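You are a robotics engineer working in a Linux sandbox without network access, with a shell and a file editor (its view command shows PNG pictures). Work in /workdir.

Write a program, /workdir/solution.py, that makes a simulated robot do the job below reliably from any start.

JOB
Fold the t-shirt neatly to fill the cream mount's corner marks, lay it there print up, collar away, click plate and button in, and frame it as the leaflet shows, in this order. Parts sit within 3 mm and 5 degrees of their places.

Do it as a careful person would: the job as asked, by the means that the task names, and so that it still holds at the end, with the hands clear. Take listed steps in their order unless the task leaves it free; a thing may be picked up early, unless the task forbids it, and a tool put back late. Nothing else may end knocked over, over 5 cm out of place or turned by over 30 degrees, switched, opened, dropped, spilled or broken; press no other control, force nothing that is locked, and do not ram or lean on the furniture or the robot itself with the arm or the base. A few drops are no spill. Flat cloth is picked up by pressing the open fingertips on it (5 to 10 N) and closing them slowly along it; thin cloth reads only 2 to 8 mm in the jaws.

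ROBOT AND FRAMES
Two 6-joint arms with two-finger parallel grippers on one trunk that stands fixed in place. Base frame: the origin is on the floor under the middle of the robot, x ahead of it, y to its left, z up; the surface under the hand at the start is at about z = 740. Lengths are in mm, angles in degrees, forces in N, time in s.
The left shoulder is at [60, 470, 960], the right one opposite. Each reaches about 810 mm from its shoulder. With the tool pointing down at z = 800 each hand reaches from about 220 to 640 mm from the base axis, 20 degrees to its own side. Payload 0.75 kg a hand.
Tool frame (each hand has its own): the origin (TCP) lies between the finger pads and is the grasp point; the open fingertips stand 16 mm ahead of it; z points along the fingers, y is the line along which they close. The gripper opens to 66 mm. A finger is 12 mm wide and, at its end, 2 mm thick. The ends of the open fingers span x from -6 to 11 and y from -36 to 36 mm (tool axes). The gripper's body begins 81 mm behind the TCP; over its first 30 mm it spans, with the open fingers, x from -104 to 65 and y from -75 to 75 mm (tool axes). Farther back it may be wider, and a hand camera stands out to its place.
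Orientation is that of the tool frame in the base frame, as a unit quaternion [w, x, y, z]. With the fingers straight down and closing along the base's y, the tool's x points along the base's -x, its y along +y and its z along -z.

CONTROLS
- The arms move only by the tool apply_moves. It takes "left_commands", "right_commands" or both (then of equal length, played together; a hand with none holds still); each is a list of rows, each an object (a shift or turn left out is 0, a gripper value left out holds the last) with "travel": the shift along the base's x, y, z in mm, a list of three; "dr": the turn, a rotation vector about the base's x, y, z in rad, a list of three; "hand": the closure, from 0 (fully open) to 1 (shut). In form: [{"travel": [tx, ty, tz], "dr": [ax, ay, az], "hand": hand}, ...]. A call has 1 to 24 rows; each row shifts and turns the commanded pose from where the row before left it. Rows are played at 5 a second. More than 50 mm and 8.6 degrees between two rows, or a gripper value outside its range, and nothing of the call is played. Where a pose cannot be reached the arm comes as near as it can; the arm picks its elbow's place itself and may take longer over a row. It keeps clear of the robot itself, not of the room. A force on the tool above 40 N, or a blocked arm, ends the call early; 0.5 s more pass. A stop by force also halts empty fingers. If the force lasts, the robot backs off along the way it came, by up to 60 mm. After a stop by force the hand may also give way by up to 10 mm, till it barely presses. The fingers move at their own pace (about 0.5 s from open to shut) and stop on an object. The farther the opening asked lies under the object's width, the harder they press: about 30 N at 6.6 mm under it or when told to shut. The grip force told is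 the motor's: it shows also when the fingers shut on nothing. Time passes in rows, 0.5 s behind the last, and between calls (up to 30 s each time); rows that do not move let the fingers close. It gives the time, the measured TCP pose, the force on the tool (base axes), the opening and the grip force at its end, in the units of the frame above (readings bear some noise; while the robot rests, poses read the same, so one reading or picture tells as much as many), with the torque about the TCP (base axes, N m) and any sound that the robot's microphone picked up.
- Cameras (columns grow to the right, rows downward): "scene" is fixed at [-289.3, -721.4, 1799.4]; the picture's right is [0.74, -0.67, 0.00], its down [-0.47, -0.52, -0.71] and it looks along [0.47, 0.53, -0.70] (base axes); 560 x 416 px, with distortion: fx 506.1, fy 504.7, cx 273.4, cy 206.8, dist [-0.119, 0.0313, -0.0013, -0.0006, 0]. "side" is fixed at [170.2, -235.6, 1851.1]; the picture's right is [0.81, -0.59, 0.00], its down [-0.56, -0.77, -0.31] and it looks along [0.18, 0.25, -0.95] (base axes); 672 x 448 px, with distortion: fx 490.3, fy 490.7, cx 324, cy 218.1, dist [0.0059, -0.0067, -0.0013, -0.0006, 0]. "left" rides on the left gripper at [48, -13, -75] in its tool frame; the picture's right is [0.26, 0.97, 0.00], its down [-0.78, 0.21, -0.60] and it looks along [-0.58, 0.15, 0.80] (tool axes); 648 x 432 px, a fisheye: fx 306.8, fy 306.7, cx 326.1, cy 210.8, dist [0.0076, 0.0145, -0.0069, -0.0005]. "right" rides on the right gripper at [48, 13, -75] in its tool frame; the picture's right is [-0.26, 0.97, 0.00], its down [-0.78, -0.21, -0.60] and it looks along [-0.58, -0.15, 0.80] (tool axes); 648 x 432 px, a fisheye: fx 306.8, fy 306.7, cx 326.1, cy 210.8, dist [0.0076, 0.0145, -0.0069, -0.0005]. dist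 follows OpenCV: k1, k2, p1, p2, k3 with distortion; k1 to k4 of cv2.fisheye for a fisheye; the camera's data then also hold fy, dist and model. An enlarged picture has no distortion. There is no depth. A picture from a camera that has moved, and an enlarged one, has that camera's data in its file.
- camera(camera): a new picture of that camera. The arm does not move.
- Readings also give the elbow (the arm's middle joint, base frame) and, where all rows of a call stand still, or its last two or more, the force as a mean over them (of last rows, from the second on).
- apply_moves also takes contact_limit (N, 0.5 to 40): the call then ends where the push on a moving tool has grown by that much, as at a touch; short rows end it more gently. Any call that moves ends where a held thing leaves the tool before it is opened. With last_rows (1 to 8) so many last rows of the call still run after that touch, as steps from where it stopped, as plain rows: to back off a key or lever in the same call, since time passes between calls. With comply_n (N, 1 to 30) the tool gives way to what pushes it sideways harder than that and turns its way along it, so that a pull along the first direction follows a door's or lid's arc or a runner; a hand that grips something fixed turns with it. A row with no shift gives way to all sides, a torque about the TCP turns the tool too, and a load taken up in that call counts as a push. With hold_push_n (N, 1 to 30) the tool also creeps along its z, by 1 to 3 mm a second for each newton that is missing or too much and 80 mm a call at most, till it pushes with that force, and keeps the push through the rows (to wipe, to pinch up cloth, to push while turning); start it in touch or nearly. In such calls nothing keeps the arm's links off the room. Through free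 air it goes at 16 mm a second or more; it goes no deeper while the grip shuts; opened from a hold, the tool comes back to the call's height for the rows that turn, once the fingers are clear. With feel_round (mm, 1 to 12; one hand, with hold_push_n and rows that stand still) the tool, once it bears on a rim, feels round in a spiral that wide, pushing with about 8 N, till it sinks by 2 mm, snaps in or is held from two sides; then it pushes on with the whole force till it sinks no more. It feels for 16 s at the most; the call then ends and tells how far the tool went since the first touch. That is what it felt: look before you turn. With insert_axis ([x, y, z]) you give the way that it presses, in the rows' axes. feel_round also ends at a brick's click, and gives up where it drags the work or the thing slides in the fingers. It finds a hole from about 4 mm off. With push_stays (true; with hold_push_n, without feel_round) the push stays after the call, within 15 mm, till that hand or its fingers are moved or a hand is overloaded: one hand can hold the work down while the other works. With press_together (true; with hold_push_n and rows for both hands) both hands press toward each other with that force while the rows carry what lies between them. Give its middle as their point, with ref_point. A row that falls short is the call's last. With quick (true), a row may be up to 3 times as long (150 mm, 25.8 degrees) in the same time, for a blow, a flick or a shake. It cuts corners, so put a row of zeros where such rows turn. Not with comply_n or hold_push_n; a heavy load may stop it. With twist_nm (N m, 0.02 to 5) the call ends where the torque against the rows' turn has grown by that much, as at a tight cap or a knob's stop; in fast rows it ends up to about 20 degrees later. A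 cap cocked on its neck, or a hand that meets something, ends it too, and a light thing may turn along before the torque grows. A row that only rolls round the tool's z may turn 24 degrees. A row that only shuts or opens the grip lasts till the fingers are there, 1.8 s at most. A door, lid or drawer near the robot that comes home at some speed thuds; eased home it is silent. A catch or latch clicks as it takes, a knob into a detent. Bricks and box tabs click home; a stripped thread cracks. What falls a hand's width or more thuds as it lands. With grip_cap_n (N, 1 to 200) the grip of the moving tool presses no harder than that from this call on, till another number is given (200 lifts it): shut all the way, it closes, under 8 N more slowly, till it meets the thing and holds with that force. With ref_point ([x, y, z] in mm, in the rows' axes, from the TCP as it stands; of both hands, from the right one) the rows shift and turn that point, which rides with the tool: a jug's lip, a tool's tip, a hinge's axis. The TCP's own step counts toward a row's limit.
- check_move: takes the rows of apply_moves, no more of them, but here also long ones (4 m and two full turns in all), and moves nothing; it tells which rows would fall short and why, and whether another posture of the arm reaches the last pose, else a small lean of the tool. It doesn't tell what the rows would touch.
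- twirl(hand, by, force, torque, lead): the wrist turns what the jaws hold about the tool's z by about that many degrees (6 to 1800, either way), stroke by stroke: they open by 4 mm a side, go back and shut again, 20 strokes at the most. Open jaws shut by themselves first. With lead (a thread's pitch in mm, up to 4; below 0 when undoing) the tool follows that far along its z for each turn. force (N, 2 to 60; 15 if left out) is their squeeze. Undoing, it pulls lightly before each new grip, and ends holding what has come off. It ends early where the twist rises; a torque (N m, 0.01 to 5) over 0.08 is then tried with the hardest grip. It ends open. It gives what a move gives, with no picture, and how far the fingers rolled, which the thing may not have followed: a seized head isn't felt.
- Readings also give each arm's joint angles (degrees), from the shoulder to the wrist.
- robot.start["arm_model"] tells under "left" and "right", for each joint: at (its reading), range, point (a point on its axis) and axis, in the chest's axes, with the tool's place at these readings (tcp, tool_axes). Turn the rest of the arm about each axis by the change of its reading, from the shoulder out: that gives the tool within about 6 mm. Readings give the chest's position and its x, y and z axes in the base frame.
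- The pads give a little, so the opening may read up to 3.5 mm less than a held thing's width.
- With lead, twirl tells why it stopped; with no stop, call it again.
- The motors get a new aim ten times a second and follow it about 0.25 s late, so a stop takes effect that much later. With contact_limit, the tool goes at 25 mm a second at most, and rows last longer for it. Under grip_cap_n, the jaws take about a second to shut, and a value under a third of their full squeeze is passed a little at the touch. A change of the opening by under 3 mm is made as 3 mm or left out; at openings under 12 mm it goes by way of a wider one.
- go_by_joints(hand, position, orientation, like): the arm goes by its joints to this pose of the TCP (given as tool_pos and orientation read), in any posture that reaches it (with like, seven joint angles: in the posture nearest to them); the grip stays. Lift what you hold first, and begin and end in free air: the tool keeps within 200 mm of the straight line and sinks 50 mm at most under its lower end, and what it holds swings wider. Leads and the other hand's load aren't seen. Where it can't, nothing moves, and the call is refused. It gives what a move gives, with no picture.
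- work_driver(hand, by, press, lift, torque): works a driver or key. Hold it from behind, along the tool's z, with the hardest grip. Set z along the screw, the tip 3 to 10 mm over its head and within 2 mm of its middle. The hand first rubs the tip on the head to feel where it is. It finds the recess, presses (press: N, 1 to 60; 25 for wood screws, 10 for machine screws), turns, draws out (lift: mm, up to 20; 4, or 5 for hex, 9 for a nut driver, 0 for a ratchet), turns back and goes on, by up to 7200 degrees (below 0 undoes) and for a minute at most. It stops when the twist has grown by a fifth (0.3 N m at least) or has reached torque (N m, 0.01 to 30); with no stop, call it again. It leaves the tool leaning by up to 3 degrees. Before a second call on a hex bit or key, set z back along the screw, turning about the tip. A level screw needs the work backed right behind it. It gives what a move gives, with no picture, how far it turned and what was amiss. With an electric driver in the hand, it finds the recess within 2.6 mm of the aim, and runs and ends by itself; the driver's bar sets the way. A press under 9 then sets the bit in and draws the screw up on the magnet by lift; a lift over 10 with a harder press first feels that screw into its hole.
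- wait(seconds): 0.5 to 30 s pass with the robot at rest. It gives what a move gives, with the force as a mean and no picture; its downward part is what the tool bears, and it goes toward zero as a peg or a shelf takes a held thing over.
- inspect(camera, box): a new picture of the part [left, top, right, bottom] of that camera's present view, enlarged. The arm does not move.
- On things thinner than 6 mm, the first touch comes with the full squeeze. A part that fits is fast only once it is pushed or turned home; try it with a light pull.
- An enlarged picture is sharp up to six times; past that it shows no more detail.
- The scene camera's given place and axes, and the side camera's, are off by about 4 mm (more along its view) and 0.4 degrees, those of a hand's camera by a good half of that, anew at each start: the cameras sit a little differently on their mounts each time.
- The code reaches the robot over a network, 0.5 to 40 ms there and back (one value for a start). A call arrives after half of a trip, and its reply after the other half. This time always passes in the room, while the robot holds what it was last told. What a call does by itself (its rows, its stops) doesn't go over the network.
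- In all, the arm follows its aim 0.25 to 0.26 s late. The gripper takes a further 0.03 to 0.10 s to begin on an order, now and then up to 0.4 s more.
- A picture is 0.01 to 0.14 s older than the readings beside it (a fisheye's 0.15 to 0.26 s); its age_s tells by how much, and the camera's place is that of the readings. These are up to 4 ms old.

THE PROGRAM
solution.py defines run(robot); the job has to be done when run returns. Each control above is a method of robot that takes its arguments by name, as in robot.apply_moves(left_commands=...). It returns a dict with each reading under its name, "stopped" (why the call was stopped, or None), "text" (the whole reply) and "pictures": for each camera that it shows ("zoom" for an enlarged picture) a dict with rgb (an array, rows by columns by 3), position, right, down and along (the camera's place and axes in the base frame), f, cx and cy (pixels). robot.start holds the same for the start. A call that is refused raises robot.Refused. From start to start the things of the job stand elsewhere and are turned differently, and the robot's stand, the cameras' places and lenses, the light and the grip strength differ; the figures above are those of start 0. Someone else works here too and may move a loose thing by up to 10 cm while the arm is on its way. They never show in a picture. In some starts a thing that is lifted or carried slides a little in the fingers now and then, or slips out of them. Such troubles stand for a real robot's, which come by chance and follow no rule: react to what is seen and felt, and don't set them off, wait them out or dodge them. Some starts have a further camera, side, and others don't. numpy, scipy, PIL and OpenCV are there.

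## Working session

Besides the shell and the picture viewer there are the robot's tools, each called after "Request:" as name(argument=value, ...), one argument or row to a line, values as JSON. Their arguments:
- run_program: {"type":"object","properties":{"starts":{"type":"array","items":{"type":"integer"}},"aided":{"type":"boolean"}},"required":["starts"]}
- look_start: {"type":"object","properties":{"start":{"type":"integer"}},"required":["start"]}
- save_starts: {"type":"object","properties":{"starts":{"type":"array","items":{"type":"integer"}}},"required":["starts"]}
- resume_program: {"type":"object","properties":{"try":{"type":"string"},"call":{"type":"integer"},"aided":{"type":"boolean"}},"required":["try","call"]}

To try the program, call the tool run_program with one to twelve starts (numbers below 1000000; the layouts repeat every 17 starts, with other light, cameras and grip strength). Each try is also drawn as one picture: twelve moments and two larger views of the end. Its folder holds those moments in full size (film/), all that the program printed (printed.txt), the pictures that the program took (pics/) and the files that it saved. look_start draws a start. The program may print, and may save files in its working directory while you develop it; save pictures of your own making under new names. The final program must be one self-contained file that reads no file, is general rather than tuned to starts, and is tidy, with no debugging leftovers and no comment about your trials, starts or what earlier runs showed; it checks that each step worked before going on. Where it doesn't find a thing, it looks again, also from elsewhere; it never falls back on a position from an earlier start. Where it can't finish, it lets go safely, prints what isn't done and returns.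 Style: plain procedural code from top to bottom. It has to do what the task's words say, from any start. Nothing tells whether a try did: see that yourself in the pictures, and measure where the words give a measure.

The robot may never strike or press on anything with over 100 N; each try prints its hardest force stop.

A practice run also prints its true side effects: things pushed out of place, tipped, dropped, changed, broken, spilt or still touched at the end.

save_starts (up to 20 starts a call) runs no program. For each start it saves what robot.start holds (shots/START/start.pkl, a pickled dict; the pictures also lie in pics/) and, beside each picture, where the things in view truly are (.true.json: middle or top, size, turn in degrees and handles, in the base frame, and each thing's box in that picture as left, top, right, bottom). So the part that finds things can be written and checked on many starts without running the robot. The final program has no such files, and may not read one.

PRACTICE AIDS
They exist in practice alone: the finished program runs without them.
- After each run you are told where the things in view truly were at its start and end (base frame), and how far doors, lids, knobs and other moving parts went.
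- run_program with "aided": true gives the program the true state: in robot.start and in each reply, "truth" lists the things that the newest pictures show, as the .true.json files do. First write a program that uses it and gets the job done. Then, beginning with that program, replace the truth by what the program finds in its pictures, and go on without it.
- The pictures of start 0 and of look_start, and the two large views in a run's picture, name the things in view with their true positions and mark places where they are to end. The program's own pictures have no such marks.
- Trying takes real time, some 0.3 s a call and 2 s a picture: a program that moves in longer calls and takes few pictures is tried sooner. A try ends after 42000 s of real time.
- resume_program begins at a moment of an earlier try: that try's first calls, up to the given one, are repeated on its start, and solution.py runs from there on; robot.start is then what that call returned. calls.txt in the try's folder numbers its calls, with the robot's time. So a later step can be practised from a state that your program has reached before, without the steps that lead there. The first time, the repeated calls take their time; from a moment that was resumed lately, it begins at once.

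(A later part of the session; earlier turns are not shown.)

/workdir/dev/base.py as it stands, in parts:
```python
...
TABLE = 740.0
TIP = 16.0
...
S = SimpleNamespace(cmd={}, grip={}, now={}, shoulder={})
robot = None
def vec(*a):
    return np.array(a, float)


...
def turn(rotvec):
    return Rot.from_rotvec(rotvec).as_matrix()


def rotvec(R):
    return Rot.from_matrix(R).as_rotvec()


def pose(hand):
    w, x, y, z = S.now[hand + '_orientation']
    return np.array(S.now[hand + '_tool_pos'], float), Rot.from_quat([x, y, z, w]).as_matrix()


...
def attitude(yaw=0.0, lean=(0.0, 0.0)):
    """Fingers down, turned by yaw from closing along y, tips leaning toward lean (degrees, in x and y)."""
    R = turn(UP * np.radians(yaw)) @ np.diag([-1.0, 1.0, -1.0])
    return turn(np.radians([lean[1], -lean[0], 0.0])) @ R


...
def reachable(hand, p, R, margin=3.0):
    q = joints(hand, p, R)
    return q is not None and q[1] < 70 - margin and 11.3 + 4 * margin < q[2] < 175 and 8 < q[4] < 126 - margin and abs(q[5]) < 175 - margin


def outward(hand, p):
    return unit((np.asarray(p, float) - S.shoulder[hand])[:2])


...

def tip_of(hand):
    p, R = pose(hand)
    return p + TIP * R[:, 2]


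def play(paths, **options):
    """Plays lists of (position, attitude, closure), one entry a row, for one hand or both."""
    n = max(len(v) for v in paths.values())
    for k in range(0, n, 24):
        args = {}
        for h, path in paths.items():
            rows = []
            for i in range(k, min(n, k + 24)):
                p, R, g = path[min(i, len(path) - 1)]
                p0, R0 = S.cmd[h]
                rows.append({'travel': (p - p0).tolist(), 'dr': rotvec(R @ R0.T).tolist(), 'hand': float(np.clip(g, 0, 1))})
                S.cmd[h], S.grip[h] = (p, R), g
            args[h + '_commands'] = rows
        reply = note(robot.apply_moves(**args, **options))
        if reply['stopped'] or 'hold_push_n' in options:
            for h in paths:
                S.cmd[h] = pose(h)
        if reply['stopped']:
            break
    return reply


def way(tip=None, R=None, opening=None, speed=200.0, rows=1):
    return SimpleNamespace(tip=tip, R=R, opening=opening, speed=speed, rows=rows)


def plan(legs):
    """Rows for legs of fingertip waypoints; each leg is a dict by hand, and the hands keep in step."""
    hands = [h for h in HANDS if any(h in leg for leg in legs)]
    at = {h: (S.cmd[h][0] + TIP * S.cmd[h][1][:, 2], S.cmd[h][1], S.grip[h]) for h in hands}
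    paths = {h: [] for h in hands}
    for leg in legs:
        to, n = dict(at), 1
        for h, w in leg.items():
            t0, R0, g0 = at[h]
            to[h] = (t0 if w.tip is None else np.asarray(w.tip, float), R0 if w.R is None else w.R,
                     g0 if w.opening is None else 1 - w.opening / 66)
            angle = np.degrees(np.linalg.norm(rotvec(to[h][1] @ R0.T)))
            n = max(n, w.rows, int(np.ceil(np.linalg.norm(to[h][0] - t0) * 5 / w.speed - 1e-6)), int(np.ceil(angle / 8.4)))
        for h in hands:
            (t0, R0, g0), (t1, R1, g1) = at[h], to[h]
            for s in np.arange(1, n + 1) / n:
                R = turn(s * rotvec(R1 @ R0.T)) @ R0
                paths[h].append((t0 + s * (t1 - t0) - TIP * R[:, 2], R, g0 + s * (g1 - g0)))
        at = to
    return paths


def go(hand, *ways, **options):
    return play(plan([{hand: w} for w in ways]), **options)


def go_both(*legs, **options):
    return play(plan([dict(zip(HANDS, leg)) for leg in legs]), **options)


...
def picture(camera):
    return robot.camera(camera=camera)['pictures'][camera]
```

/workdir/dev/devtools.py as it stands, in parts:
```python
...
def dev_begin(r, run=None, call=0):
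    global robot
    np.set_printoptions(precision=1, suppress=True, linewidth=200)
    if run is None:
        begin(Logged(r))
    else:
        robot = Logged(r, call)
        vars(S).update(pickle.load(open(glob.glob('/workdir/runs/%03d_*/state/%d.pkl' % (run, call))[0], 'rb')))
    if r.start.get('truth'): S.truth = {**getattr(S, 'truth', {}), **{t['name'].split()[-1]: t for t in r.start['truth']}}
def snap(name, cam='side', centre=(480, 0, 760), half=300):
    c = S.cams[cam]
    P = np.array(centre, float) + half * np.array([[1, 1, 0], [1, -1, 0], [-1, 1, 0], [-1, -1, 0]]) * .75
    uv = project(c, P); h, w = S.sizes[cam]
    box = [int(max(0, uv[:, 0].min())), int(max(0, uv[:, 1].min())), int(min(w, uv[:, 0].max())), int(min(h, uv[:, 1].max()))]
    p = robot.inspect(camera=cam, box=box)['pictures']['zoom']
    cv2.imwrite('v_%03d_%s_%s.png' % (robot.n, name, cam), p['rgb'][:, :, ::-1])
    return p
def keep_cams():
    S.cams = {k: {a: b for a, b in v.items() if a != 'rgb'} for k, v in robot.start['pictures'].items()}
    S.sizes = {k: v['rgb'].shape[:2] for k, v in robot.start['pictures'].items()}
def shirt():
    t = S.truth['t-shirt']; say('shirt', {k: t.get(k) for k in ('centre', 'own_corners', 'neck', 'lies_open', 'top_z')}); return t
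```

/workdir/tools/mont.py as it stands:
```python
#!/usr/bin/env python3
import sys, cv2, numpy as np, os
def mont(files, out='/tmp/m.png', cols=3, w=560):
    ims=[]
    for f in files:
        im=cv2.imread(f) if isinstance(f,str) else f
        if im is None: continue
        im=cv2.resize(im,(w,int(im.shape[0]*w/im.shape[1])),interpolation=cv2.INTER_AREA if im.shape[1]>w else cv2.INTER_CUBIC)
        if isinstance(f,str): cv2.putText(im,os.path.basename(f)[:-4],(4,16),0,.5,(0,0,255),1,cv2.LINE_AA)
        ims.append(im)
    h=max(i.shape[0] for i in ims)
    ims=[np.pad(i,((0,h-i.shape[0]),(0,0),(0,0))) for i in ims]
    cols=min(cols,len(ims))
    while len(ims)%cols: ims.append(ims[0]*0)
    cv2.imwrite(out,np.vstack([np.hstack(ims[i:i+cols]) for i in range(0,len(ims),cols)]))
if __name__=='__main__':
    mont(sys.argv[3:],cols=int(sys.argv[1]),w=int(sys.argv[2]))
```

View /tmp/m.png

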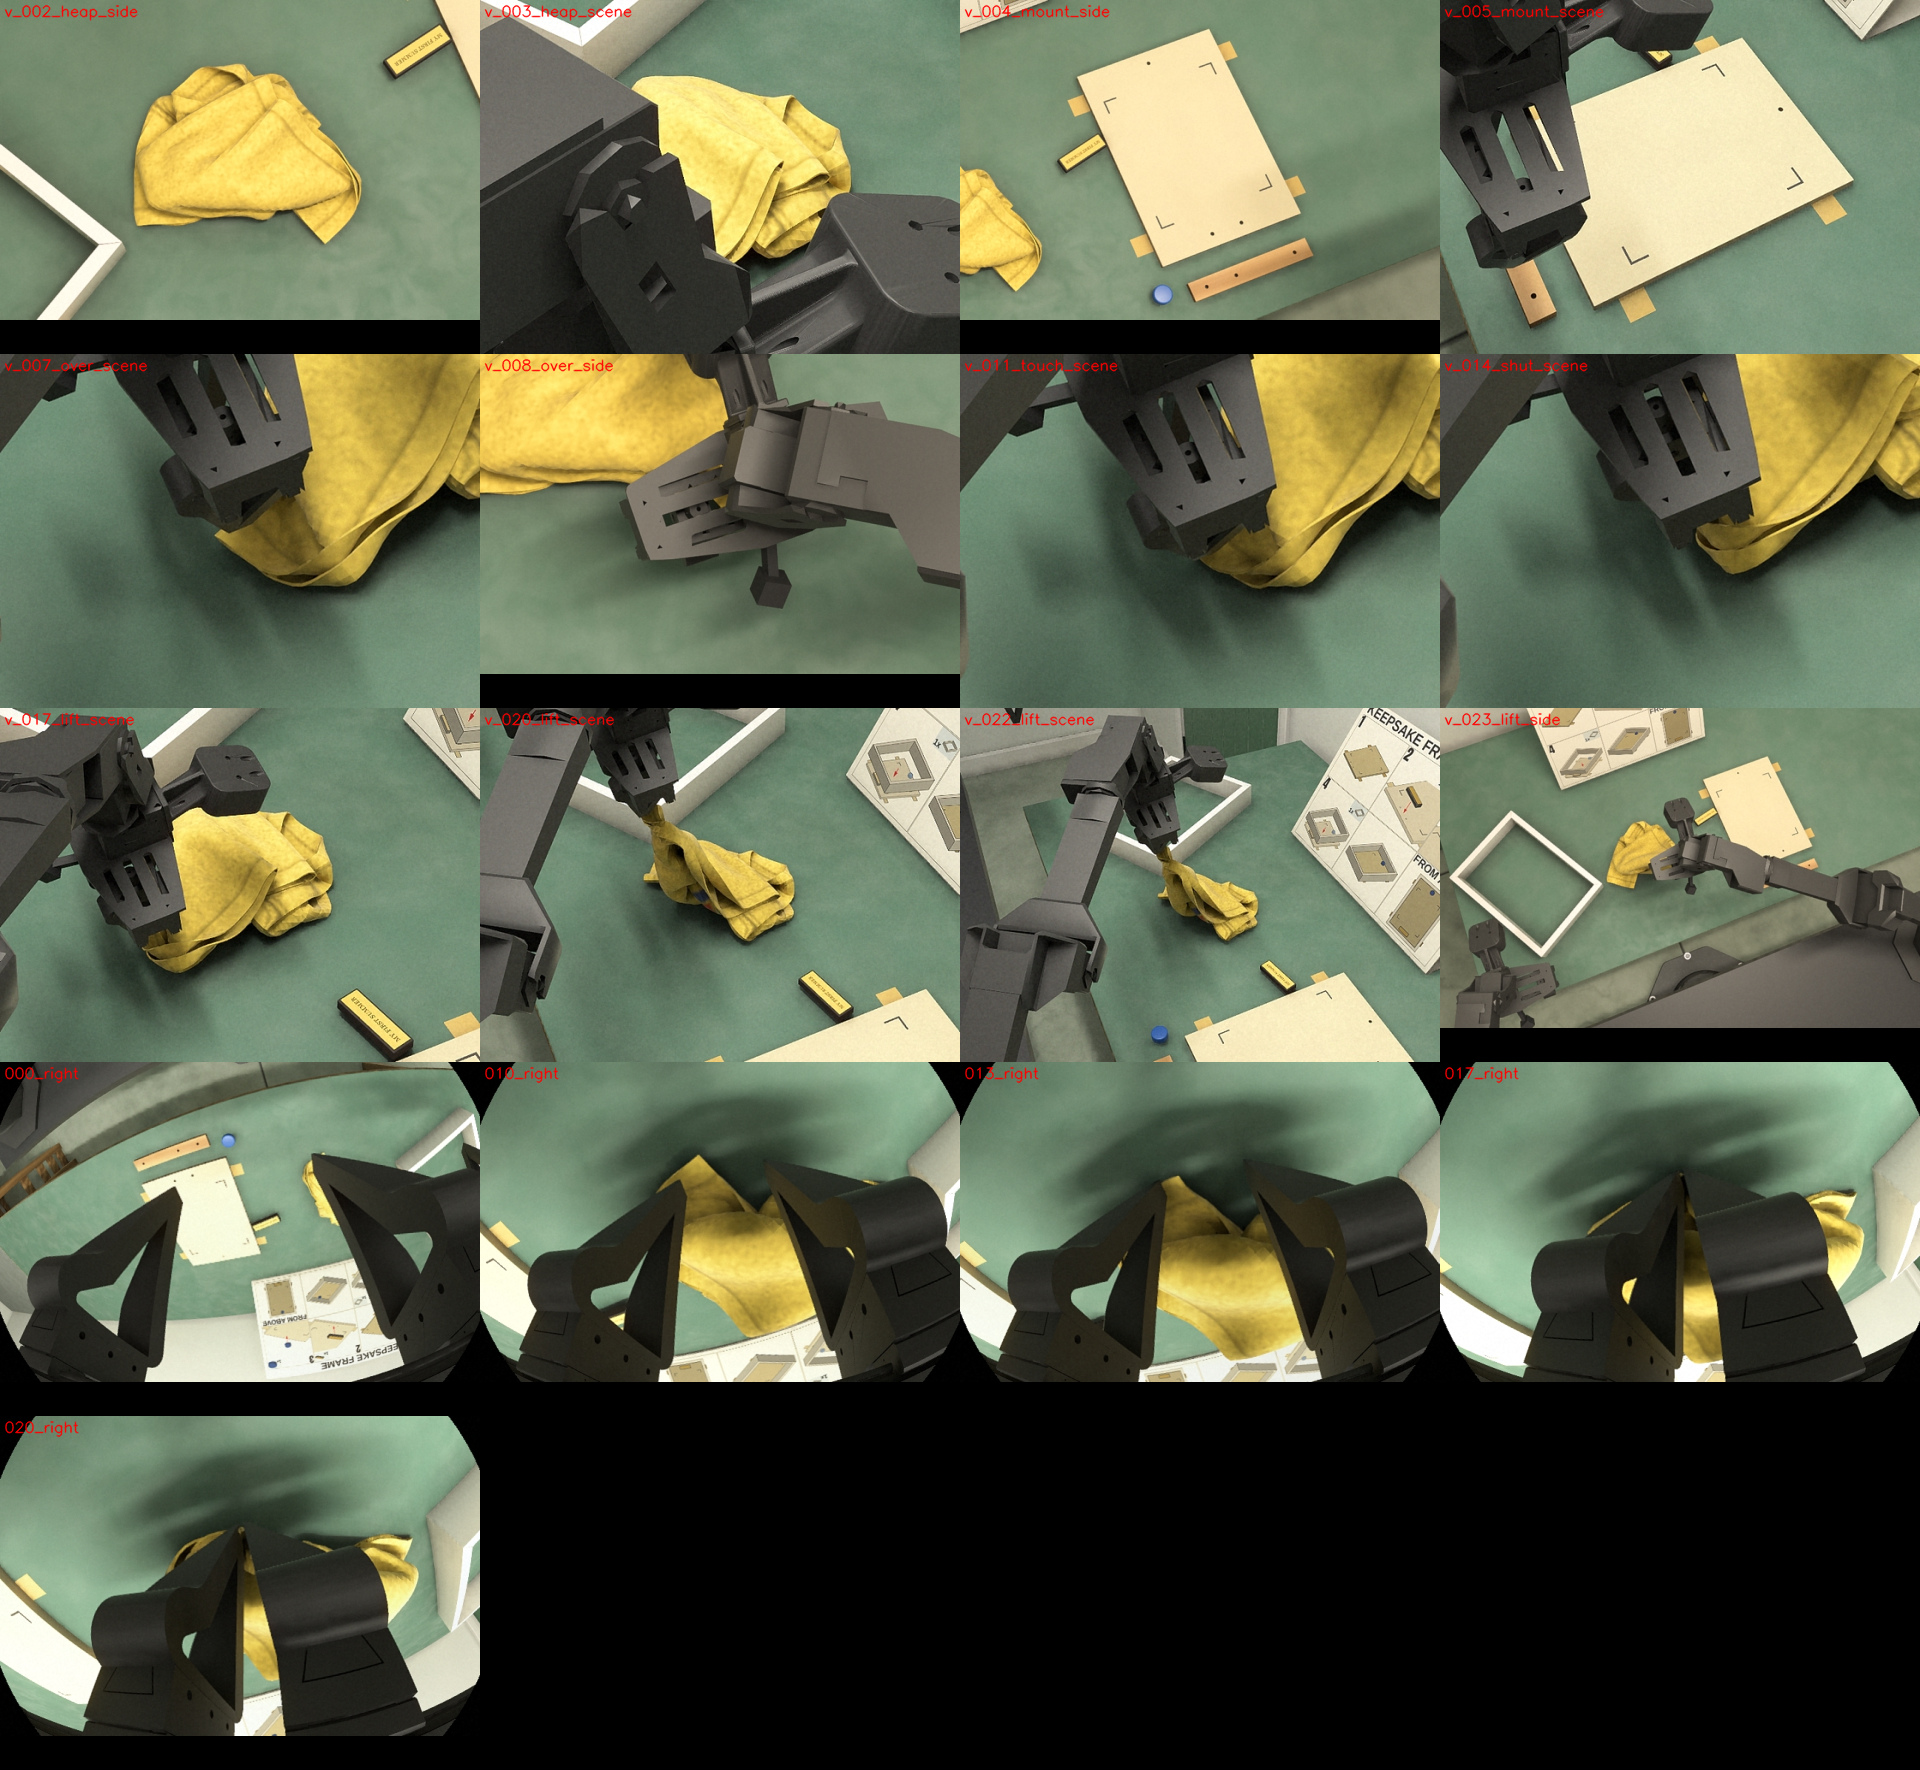

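```bash
cd /workdir; python3 - <<'E'
import re
s=open('dev/base.py').read()
s=s.replace("""        if reply['stopped'] or 'hold_push_n' in options:
            for h in paths:
                S.cmd[h] = pose(h)
        if reply['stopped']:
            break""","""        cut = reply['stopped'] or 'out of reach' in reply['text']
        if cut or 'hold_push_n' in options:
            for h in paths:
                S.cmd[h] = pose(h)
        if cut:
            break""")
s=s.replace("""                R = turn(s * rotvec(R1 @ R0.T)) @ R0
                paths[h].append((t0 + s * (t1 - t0) - TIP * R[:, 2], R, g0 + s * (g1 - g0)))
        at = to
    return paths
""","""                t = t0 + s * (t1 - t0)
                R = within_reach(h, t, turn(s * rotvec(R1 @ R0.T)) @ R0)
                paths[h].append((t - TIP * R[:, 2], R, g0 + s * (g1 - g0)))
        at = to
    return split_rows(paths)


def split_rows(paths):
    last = {h: (*S.cmd[h], S.grip[h]) for h in paths}
    out = {h: [] for h in paths}
    for row in zip(*paths.values()):
        row = dict(zip(paths, row))
        turns = {h: rotvec(row[h][1] @ last[h][1].T) for h in paths}
        n = int(max(max(np.linalg.norm(row[h][0] - last[h][0]) / 49.5, np.degrees(np.linalg.norm(turns[h])) / 8.5) for h in paths)) + 1
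        for h in paths:
            (p0, R0, g0), (p1, _, g1) = last[h], row[h]
            out[h] += [(p0 + s * (p1 - p0), turn(s * turns[h]) @ R0, g0 + s * (g1 - g0)) for s in np.arange(1, n + 1) / n]
        last = row
    return out
""")
s=s.replace("""def tip_of(hand):""","""def within_reach(hand, tip, R):
    \"\"\"The attitude, leant outward as little as the reach to this point asks for.\"\"\"
    o = outward(hand, tip)
    for a in range(0, 100):
        leant = turn(np.radians(a) * vec(o[1], -o[0], 0)) @ R
        if reachable(hand, tip - TIP * leant[:, 2], leant):
            return leant
    return R


def tip_of(hand):""")
open('dev/base.py','w').write(s)
s=open('dev/devtools.py').read()
s+='''
def start_no():
    return int(os.getcwd().split('start')[-1].split('_')[0])
'''
open('dev/devtools.py','w').write(s)
E
cat > tools/v <<'E'
#!/bin/bash
# tools/v RUN [cols] [width] [pattern]: montage of a run's v_ pictures
cd /workdir; files=""
for n in $(echo $1 | tr , ' '); do d=$(ls -d runs/$(printf %03d $n)_*); files="$files $(ls $d/v_*${4}*.png)"; done
tools/mont.py ${2:-4} ${3:-400} $files
E
chmod +x tools/v
tools/b <<'E'
def run(r):
    dev_begin(r); keep_cams(); t=shirt()
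    swap=start_no()!=11
    hA,hB=('right','left') if swap else ('left','right')
    A=np.array(t['own_corners'][0])+[-8,6,-10]
    B=np.array(t['own_corners'][1])+[8,5,0]; B[2]=TABLE
    RA=within_reach(hA,A,attitude(70 if not swap else -110+180)); RB=within_reach(hB,B,attitude(0))
    go_both((way([300,330,1020],attitude(0)),way([300,-330,1020],attitude(0))))
    go(hB,way(B+[0,0,100],RB,36),way(B+[0,0,15]),way(B+[0,0,-6],speed=60))
    go(hB,way(rows=1),way(opening=0,rows=5),way(rows=1),hold_push_n=7)
    side=1 if hB=='left' else -1
    go(hB,way(B+[-10,0,30]),way(B+[-50,side*50,40],attitude(0,(10,-side*30))))
    t=shirt(); A=np.array(t['own_corners'][0])+[-8,6,-10]
    snap('B','scene',t['centre'],200)
    go(hA,way(A+[0,0,100],RA,30),way(A+[0,0,20]),way(A,speed=60)); picture(hA)
    snap('A','scene',A,100); shirt()
    go(hA,way(opening=0,rows=3),way(rows=2),way(A+[0,0,50])); shirt(); picture(hA)
    snap('A','scene',A,150)
    yc=50
    go_both((way([450,yc+90,1000],attitude(90,(20,-20))),way([450,yc-90,1000],attitude(90 if swap else -90,(20,20)))),(way([480,yc+115,1180]),way([480,yc-115,1180])))
    shirt(); snap('up','scene',[450,30,950],350); snap('up','side',[450,30,950],350)
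E
```

```text
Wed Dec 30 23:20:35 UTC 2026
```

Request:
run_program(
  starts=[11,28],
  aided=true,
)

```text
start 11: the program ran to its end; ended at 25 s after 14 calls; force stops 0; side effects: baby tee is still touched; picture: runs/006_start11/film.png
truly, at the start (base frame, mm): yellow baby t-shirt middle [513.0, 73.0, 763.0], its own corners (two of the hem, then the upper outer ends) [[569.0, 24.0, 775.0], [417.0, 22.0, 742.0], [499.0, 168.0, 741.0], [588.0, 41.0, 767.0]], the middle of its top edge [579.0, 28.0, 742.0], 25% lying open; open box frame middle [545.0, 365.0, 764.0], turned 120.0 degrees; keepsake plate middle [546.0, -117.0, 748.0], turned 103.0 degrees; keepsake button middle [343.0, -137.0, 748.0], turned 35.0 degrees; peg holder middle [333.0, -253.0, 744.0], turned -90.0 degrees
truly, at the end (base frame, mm): yellow baby t-shirt middle [483.0, -55.0, 929.0], its own corners (two of the hem, then the upper outer ends) [[454.0, 37.0, 929.0], [480.0, -49.0, 1157.0], [510.0, -123.0, 892.0], [444.0, -47.0, 745.0]], the middle of its top edge [544.0, -75.0, 815.0], 19% lying open; open box frame middle [545.0, 365.0, 764.0], turned 120.0 degrees; keepsake plate middle [541.0, -118.0, 747.0], turned 103.0 degrees; keepsake button middle [343.0, -137.0, 748.0], turned 35.0 degrees

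start 28: the program ran to its end; ended at 25 s after 14 calls; force stops 0; side effects: baby tee is still touched; picture: runs/006_start28/film.png
truly, at the start (base frame, mm): yellow baby t-shirt middle [513.0, 73.0, 763.0], its own corners (two of the hem, then the upper outer ends) [[569.0, 24.0, 775.0], [417.0, 23.0, 742.0], [499.0, 169.0, 741.0], [588.0, 41.0, 767.0]], the middle of its top edge [579.0, 28.0, 742.0], 25% lying open; open box frame middle [545.0, 365.0, 764.0], turned 120.0 degrees; keepsake plate middle [546.0, -116.0, 748.0], turned 103.0 degrees; keepsake button middle [344.0, -137.0, 748.0], turned 35.0 degrees; peg holder middle [333.0, -252.0, 744.0], turned -90.0 degrees
truly, at the end (base frame, mm): yellow baby t-shirt middle [487.0, 75.0, 991.0], its own corners (two of the hem, then the upper outer ends) [[478.0, -53.0, 1141.0], [474.0, 157.0, 1175.0], [448.0, 201.0, 904.0], [481.0, -60.0, 879.0]], the middle of its top edge [520.0, 87.0, 842.0], 22% lying open; open box frame middle [545.0, 365.0, 764.0], turned 120.0 degrees; keepsake plate middle [546.0, -116.0, 748.0], turned 103.0 degrees; keepsake button middle [344.0, -137.0, 748.0], turned 35.0 degrees
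```

```bash
cd /workdir; for d in $(ls -d runs/* | tail -2); do ls -la --time-style=full-iso $d/solution.py $d/log.txt; grep -v inspect $d/log.txt | cut -c1-330; done; tools/mont.py 5 380 $(for d in $(ls -d runs/* | tail -2); do ls $d/v_*; done)
```

```text
-rw-r--r-- 1 agent agent  2439 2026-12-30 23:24:16.019678379 +0000 runs/006_start11/log.txt
-rw-r--r-- 1 agent agent 12764 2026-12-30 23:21:00.823045767 +0000 runs/006_start11/solution.py
shirt {'centre': [513.0, 73.0, 763.0], 'own_corners': [[569.0, 24.0, 775.0], [417.0, 22.0, 742.0], [499.0, 168.0, 741.0], [588.0, 41.0, 767.0]], 'neck': [579.0, 28.0, 742.0], 'lies_open': 0.25, 'top_z': 810.0}
#1 apply_moves {'left_commands': 7, 'right_commands': 7} real 2.7/3 t=2.0 | l [301.5, 326.9, 1040.1] F[6.8, -4.8, 2.6] gap 66.0 | r [300.1, -328.5, 1040.1] F[5.8, 4.0, 3.6] gap 66.0
#2 apply_moves {'right_commands': 16} real 8.4/11 t=5.7 | r [427.0, 24.0, 760.5] F[5.8, 8.4, 10.3] gap 35.4
#3 apply_moves {'right_commands': 7, 'hold_push_n': 7} real 21.8/33 t=8.4 | r [427.0, 24.9, 758.5] F[-8.4, -11.7, 11.3] gap 2.1
#4 apply_moves {'right_commands': 4} real 11.3/44 t=9.8 | r [365.2, -33.2, 772.0] F[5.6, 8.0, -6.1] gap 2.1
shirt {'centre': [485.0, 57.0, 761.0], 'own_corners': [[554.0, 16.0, 771.0], [355.0, -18.0, 755.0], [473.0, 157.0, 741.0], [571.0, 37.0, 768.0]], 'neck': [570.0, 23.0, 742.0], 'lies_open': 0.27, 'top_z': 798.0}
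#6 apply_moves {'left_commands': 15} real 35.0/80 t=13.3 | l [542.5, 29.4, 776.2] F[1.9, -1.4, 4.1] gap 29.7
#7 camera {'camera': 'left'} real 2.2/82
shirt {'centre': [485.0, 55.0, 759.0], 'own_corners': [[554.0, 17.0, 758.0], [355.0, -19.0, 756.0], [472.0, 156.0, 742.0], [566.0, 36.0, 767.0]], 'neck': [570.0, 22.0, 742.0], 'lies_open': 0.27, 'top_z': 796.0}
#9 apply_moves {'left_commands': 7} real 64.9/148 t=20.5 | l [536.6, 33.1, 800.1] F[-0.8, 0.4, -4.8] gap 0.0
shirt {'centre': [485.0, 55.0, 760.0], 'own_corners': [[558.0, 16.0, 758.0], [355.0, -20.0, 756.0], [471.0, 156.0, 741.0], [575.0, 41.0, 768.0]], 'neck': [570.0, 22.0, 742.0], 'lies_open': 0.27, 'top_z': 795.0}
#10 camera {'camera': 'left'} real 1.1/149
#12 apply_moves {'left_commands': 16, 'right_commands': 16} real 42.6/193 t=24.6 | l [474.9, 167.5, 1192.0] F[-14.0, 9.3, -12.3] gap 0.0 | r [474.4, -65.1, 1167.2] F[4.0, 5.7, 1.1] gap 2.1
shirt {'centre': [482.0, -57.0, 929.0], 'own_corners': [[431.0, 29.0, 929.0], [480.0, -49.0, 1157.0], [520.0, -120.0, 892.0], [444.0, -57.0, 745.0]], 'neck': [544.0, -66.0, 815.0], 'lies_open': 0.19, 'top_z': 1165.0}
-rw-r--r-- 1 agent agent  2568 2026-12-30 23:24:39.023677346 +0000 runs/006_start28/log.txt
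-rw-r--r-- 1 agent agent 12764 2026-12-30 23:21:02.626421708 +0000 runs/006_start28/solution.py
shirt {'centre': [513.0, 73.0, 763.0], 'own_corners': [[569.0, 24.0, 775.0], [417.0, 23.0, 742.0], [499.0, 169.0, 741.0], [588.0, 41.0, 767.0]], 'neck': [579.0, 28.0, 742.0], 'lies_open': 0.25, 'top_z': 810.0}
#1 apply_moves {'left_commands': 6, 'right_commands': 6} real 2.7/3 t=1.8 | l [299.3, 327.9, 1039.1] F[6.4, -5.1, 3.1] gap 66.0 | r [301.8, -328.6, 1040.1] F[5.3, 3.4, 2.2] gap 66.0
#2 apply_moves {'left_commands': 15} real 8.0/11 t=5.3 | l [424.4, 28.5, 756.4] F[-2.0, 3.9, 9.7] gap 36.2
#3 apply_moves {'left_commands': 7, 'hold_push_n': 7} real 25.4/36 t=8.1 | l [424.6, 25.7, 756.7] F[-9.4, 9.9, 10.2] gap 2.3
#4 apply_moves {'left_commands': 5} real 12.9/49 t=9.6 | l [368.0, 88.2, 776.7] F[6.2, -7.4, -5.2] gap 2.2
shirt {'centre': [496.0, 81.0, 761.0], 'own_corners': [[552.0, 19.0, 770.0], [369.0, 84.0, 768.0], [500.0, 170.0, 741.0], [577.0, 36.0, 768.0]], 'neck': [568.0, 21.0, 742.0], 'lies_open': 0.27, 'top_z': 796.0}
#6 apply_moves {'right_commands': 16} real 37.5/87 t=13.4 | r [537.2, 14.4, 775.8] F[0.4, 0.0, 3.6] gap 30.0
#7 camera {'camera': 'right'} real 2.9/90
shirt {'centre': [497.0, 79.0, 759.0], 'own_corners': [[550.0, 18.0, 758.0], [369.0, 84.0, 769.0], [500.0, 170.0, 741.0], [576.0, 36.0, 768.0]], 'neck': [569.0, 20.0, 742.0], 'lies_open': 0.27, 'top_z': 796.0}
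#9 apply_moves {'right_commands': 7} real 81.3/173 t=20.6 | r [531.9, 10.9, 798.0] F[3.3, 2.9, -6.0] gap 2.1
shirt {'centre': [497.0, 79.0, 760.0], 'own_corners': [[536.0, 22.0, 778.0], [369.0, 85.0, 769.0], [500.0, 170.0, 741.0], [602.0, 35.0, 742.0]], 'neck': [567.0, 18.0, 742.0], 'lies_open': 0.28, 'top_z': 795.0}
#10 camera {'camera': 'right'} real 1.5/174
#12 apply_moves {'left_commands': 16, 'right_commands': 16} real 38.8/214 t=24.5 | l [473.9, 166.5, 1180.2] F[-13.7, 8.6, -12.0] gap 2.3 | r [469.6, -63.3, 1161.3] F[2.5, 4.4, 1.5] gap 2.0 ['right hand out of reach, approached as far as the arm can: row 16 (row 16: the arm is stretched; short by 26.0 mm and 4.0 degrees)']
shirt {'centre': [488.0, 72.0, 993.0], 'own_corners': [[478.0, -54.0, 1144.0], [474.0, 157.0, 1175.0], [452.0, 204.0, 905.0], [490.0, -80.0, 886.0]], 'neck': [513.0, 83.0, 842.0], 'lies_open': 0.22, 'top_z': 1183.0}
```

View /tmp/m.png

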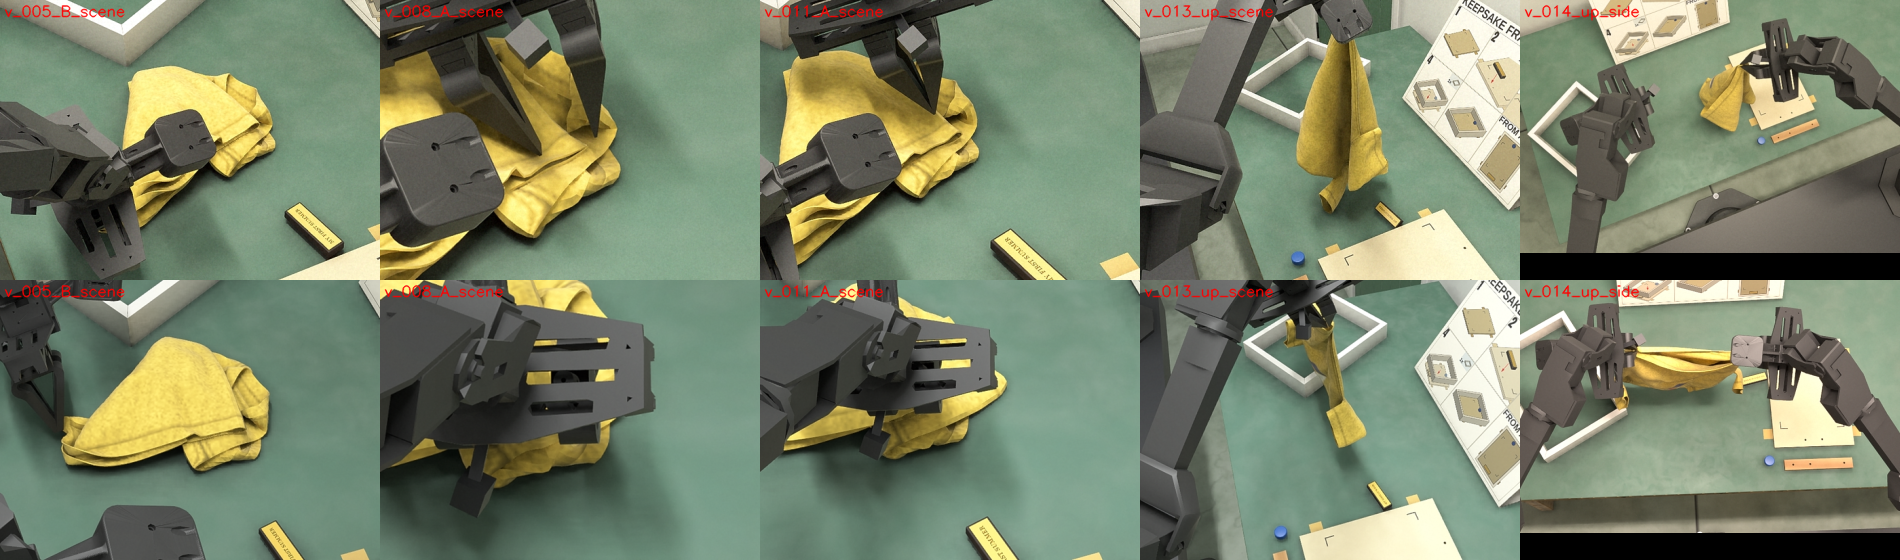

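```bash
cd /workdir; ls runs/006_start28/state; python3 - <<'E'
s=open('/workdir/dev/devtools.py').read()
s=s.replace("glob.glob('/workdir/runs/%03d_*/state/%d.pkl' % (run, call))[0]","'/workdir/runs/%s/state/%d.pkl' % (run, call)")
open('/workdir/dev/devtools.py','w').write(s)
E
tools/b <<'E'
def run(r):
    dev_begin(r,'006_start28',12)
    yc=45
    RL,RR=attitude(90,(20,-20)),attitude(90,(20,20))
    def both(x,z,w=122,speed=200): return (way([x,yc+w,z],RL,speed=speed),way([x,yc-w,z],RR,speed=speed))
    go_both(both(480,1130)); shirt(); snap('up','scene',[450,30,950],350)
    go_both(both(600,1100),both(610,1070),both(520,950),both(430,840),both(320,755)); shirt()
    snap('down','side',[480,45,740],350);snap('down','scene',[480,45,740],350)
    go_both((way(opening=40),way(opening=40)),both(290,775),(way([290,380,1000]),way([290,-380,1000]))); shirt()
    snap('flat','side',[480,45,740],300);snap('flat','scene',[480,45,740],300)
    robot.wait(seconds=2); robot.wait(seconds=2); shirt()
E
```

```text
1.pkl
10.pkl
11.pkl
12.pkl
13.pkl
2.pkl
3.pkl
4.pkl
5.pkl
6.pkl
7.pkl
8.pkl
9.pkl
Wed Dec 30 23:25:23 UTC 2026
```

Request:
resume_program(
  try="006_start28",
  call=12,
  aided=true,
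)

```text
start 28: the program ran to its end; ended at 37 s after 10 calls; force stops 0; side effects: none; picture: runs/007_start28/film.png
truly, at the start (base frame, mm): yellow baby t-shirt middle [513.0, 73.0, 763.0], its own corners (two of the hem, then the upper outer ends) [[569.0, 24.0, 775.0], [417.0, 23.0, 742.0], [499.0, 169.0, 741.0], [588.0, 41.0, 767.0]], the middle of its top edge [579.0, 28.0, 742.0], 25% lying open; open box frame middle [545.0, 365.0, 764.0], turned 120.0 degrees; keepsake plate middle [546.0, -116.0, 748.0], turned 103.0 degrees; keepsake button middle [344.0, -137.0, 748.0], turned 35.0 degrees; peg holder middle [333.0, -252.0, 744.0], turned -90.0 degrees
truly, at the end (base frame, mm): yellow baby t-shirt middle [474.0, 48.0, 746.0], its own corners (two of the hem, then the upper outer ends) [[312.0, -82.0, 747.0], [310.0, 131.0, 744.0], [529.0, 192.0, 741.0], [560.0, -104.0, 747.0]], the middle of its top edge [628.0, 45.0, 742.0], 88% lying open; open box frame middle [545.0, 365.0, 764.0], turned 120.0 degrees; keepsake plate middle [540.0, -118.0, 747.0], turned 103.0 degrees; keepsake button middle [344.0, -137.0, 748.0], turned 35.0 degrees; peg holder middle [333.0, -252.0, 744.0], turned -90.0 degrees
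```

```bash
cd /workdir; for d in $(ls -d runs/* | tail -1); do echo $d; grep -v inspect $d/log.txt | cut -c1-330; done; tools/mont.py 3 600 $(for d in $(ls -d runs/* | tail -1); do ls $d/v_*; done)
```

```text
runs/007_start28
#13 apply_moves {'left_commands': 1, 'right_commands': 1} real 6.2/6 t=25.4 | l [478.0, 169.0, 1139.9] F[13.3, -10.6, 8.6] gap 2.3 | r [474.2, -80.3, 1137.8] F[2.8, 3.2, -1.2] gap 2.1
shirt {'centre': [486.0, 54.0, 961.0], 'own_corners': [[482.0, -72.0, 1120.0], [479.0, 159.0, 1136.0], [443.0, 190.0, 865.0], [485.0, -89.0, 857.0]], 'neck': [499.0, 52.0, 809.0], 'lies_open': 0.16, 'top_z': 1143.0}
#15 apply_moves {'left_commands': 17, 'right_commands': 17} real 38.6/46 t=29.7 | l [313.9, 176.5, 779.3] F[1.7, -0.4, 1.2] gap 2.3 | r [311.4, -86.7, 783.3] F[1.5, 2.5, 2.3] gap 2.1
shirt {'centre': [474.0, 53.0, 748.0], 'own_corners': [[313.0, -71.0, 765.0], [319.0, 168.0, 774.0], [533.0, 191.0, 741.0], [560.0, -104.0, 748.0]], 'neck': [629.0, 46.0, 742.0], 'lies_open': 0.88, 'top_z': 782.0}
#18 apply_moves {'left_commands': 13, 'right_commands': 13} real 8.2/56 t=31.7 | l [281.2, 227.9, 844.9] F[1.1, -6.4, -4.4] gap 40.3 | r [279.2, -163.1, 853.7] F[3.5, 6.8, -4.4] gap 40.1 ["left hand out of reach, approached as far as the arm can: row 5 (row 5: the arm can't take that pose from this posture; short by 5.0 mm and 1
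shirt {'centre': [474.0, 48.0, 746.0], 'own_corners': [[312.0, -82.0, 747.0], [310.0, 131.0, 744.0], [529.0, 192.0, 741.0], [560.0, -104.0, 747.0]], 'neck': [628.0, 45.0, 742.0], 'lies_open': 0.88, 'top_z': 780.0}
#21 wait {'seconds': 2} real 2.6/60 t=34.3 | l [281.1, 228.1, 844.9] F[1.7, -5.2, -4.2] gap 40.3 | r [279.0, -163.6, 853.7] F[2.5, 6.2, -4.6] gap 40.1
#22 wait {'seconds': 2} real 2.5/63 t=36.8 | l [281.2, 228.2, 845.0] F[1.1, -3.6, -3.6] gap 40.3 | r [279.0, -164.1, 853.7] F[2.0, 5.1, -5.1] gap 40.1
shirt {'centre': [474.0, 48.0, 746.0], 'own_corners': [[312.0, -82.0, 747.0], [310.0, 131.0, 744.0], [529.0, 192.0, 741.0], [560.0, -104.0, 747.0]], 'neck': [628.0, 45.0, 742.0], 'lies_open': 0.88, 'top_z': 780.0}
```

View /tmp/m.png

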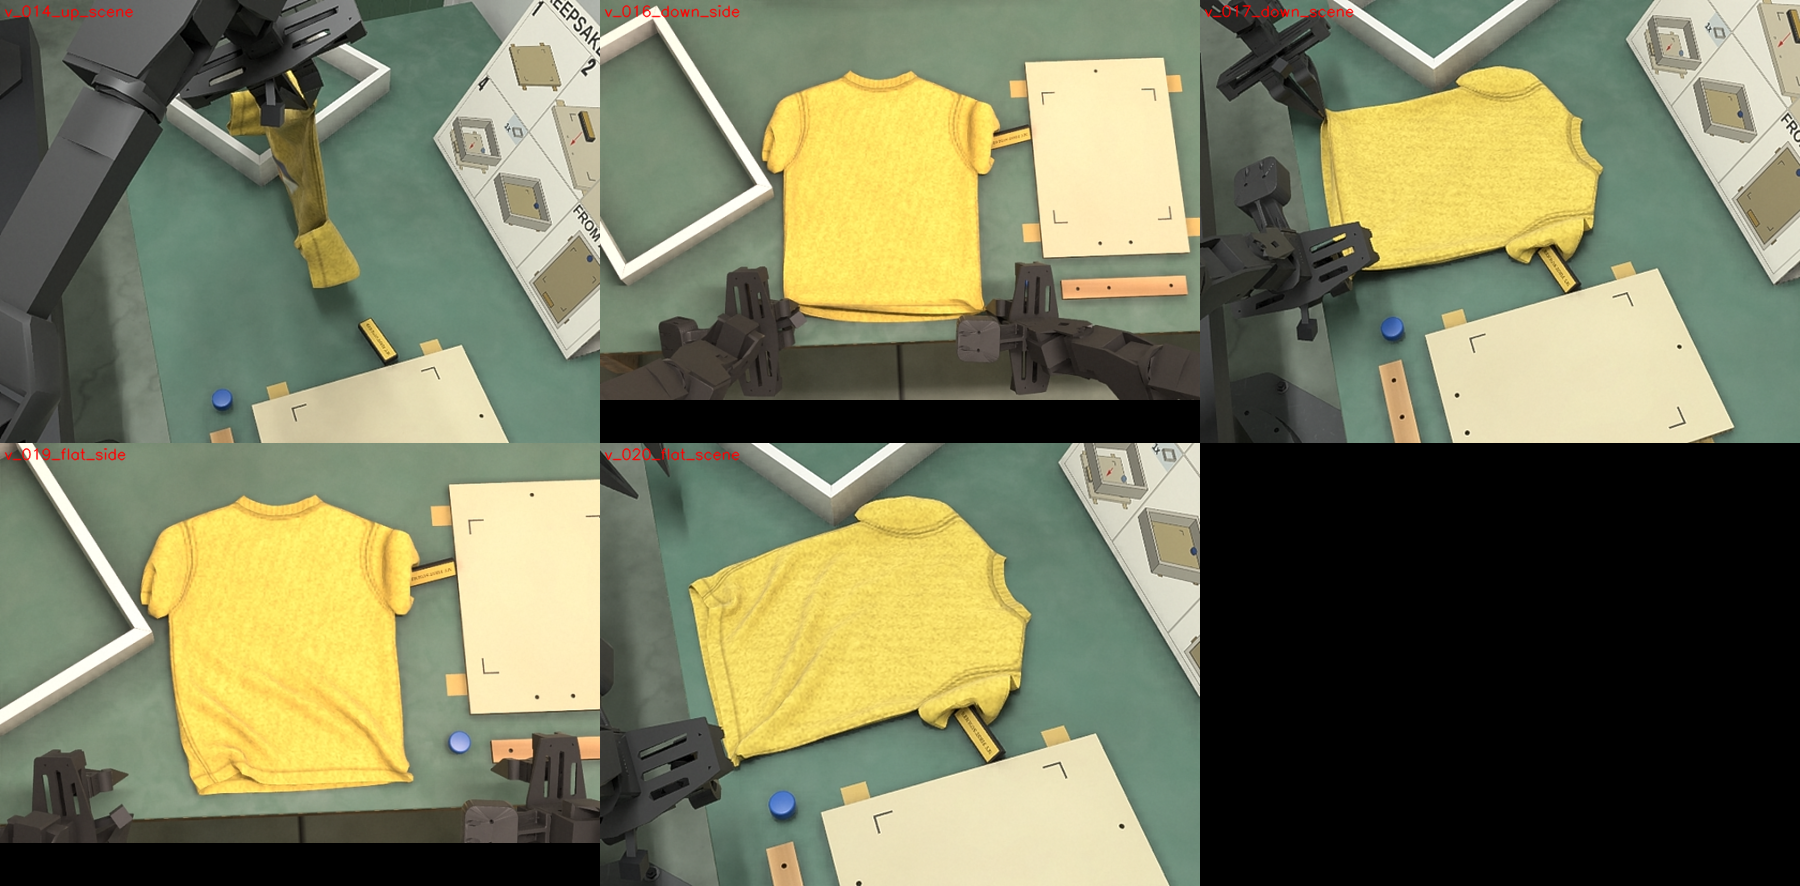

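```bash
cd /workdir; tools/b <<'E'
def run(r):
    dev_begin(r); keep_cams()
    go_both((way([200,600,1100],attitude(0)),way([200,-700,1100],attitude(0))))
    H=S.truth['holder']['centre']; M=vec(H[0]+162,H[1],749)
    for cam in ('side','scene'):
        snap('mount',cam,M,190)
        for dx in (-100,100):
            for dy in (-60,60): snap('mount',cam,M+[dx,dy,0],80)
        snap('holder',cam,H,110)
        for n in ('plate','button'): snap(n,cam,S.truth[n]['centre'],55)
        snap('frame',cam,S.truth['frame']['centre'],240)
    rng=np.random.default_rng(1)
    for (dx,dy,z,yaw,lean) in [(-30,0,950,0,(0,0)),(-30,0,880,0,(0,0)),(-30,0,830,0,(0,0)),(-110,0,800,0,(0,0)),(-110,0,900,0,(0,0)),(-110,0,800,0,(0,0)),(-30,0,880,45,(0,0)),(0,-30,880,90,(0,0)),(0,30,880,-90,(0,0)),(0,0,880,0,(0,0)),(30,0,880,0,(25,0)),(60,0,850,0,(40,0)),(0,0,880,0,(0,25)),(0,0,880,0,(0,-25)),(-60,0,880,0,(-20,0)),(60,0,820,0,(0,0)),(30,0,880,170,(0,0)),(0,0,880,90,(0,0)),(-30,0,880,0,(0,0))]:
        go('right',way([M[0]+dx,M[1]+dy,z],attitude(yaw,lean),speed=240),way(rows=1)); picture('right')
    go('right',way([200,-700,1100],attitude(0)))
    for (x,y,z,yaw,lean) in [(400,-50,950,-60,(20,-30)),(400,-80,880,-90,(10,-40)),(350,-80,900,-45,(20,-40))]:
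        go('left',way([x,y,z],attitude(yaw,lean),speed=240),way(rows=1)); picture('left')
E
```

```text
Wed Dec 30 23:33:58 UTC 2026
```

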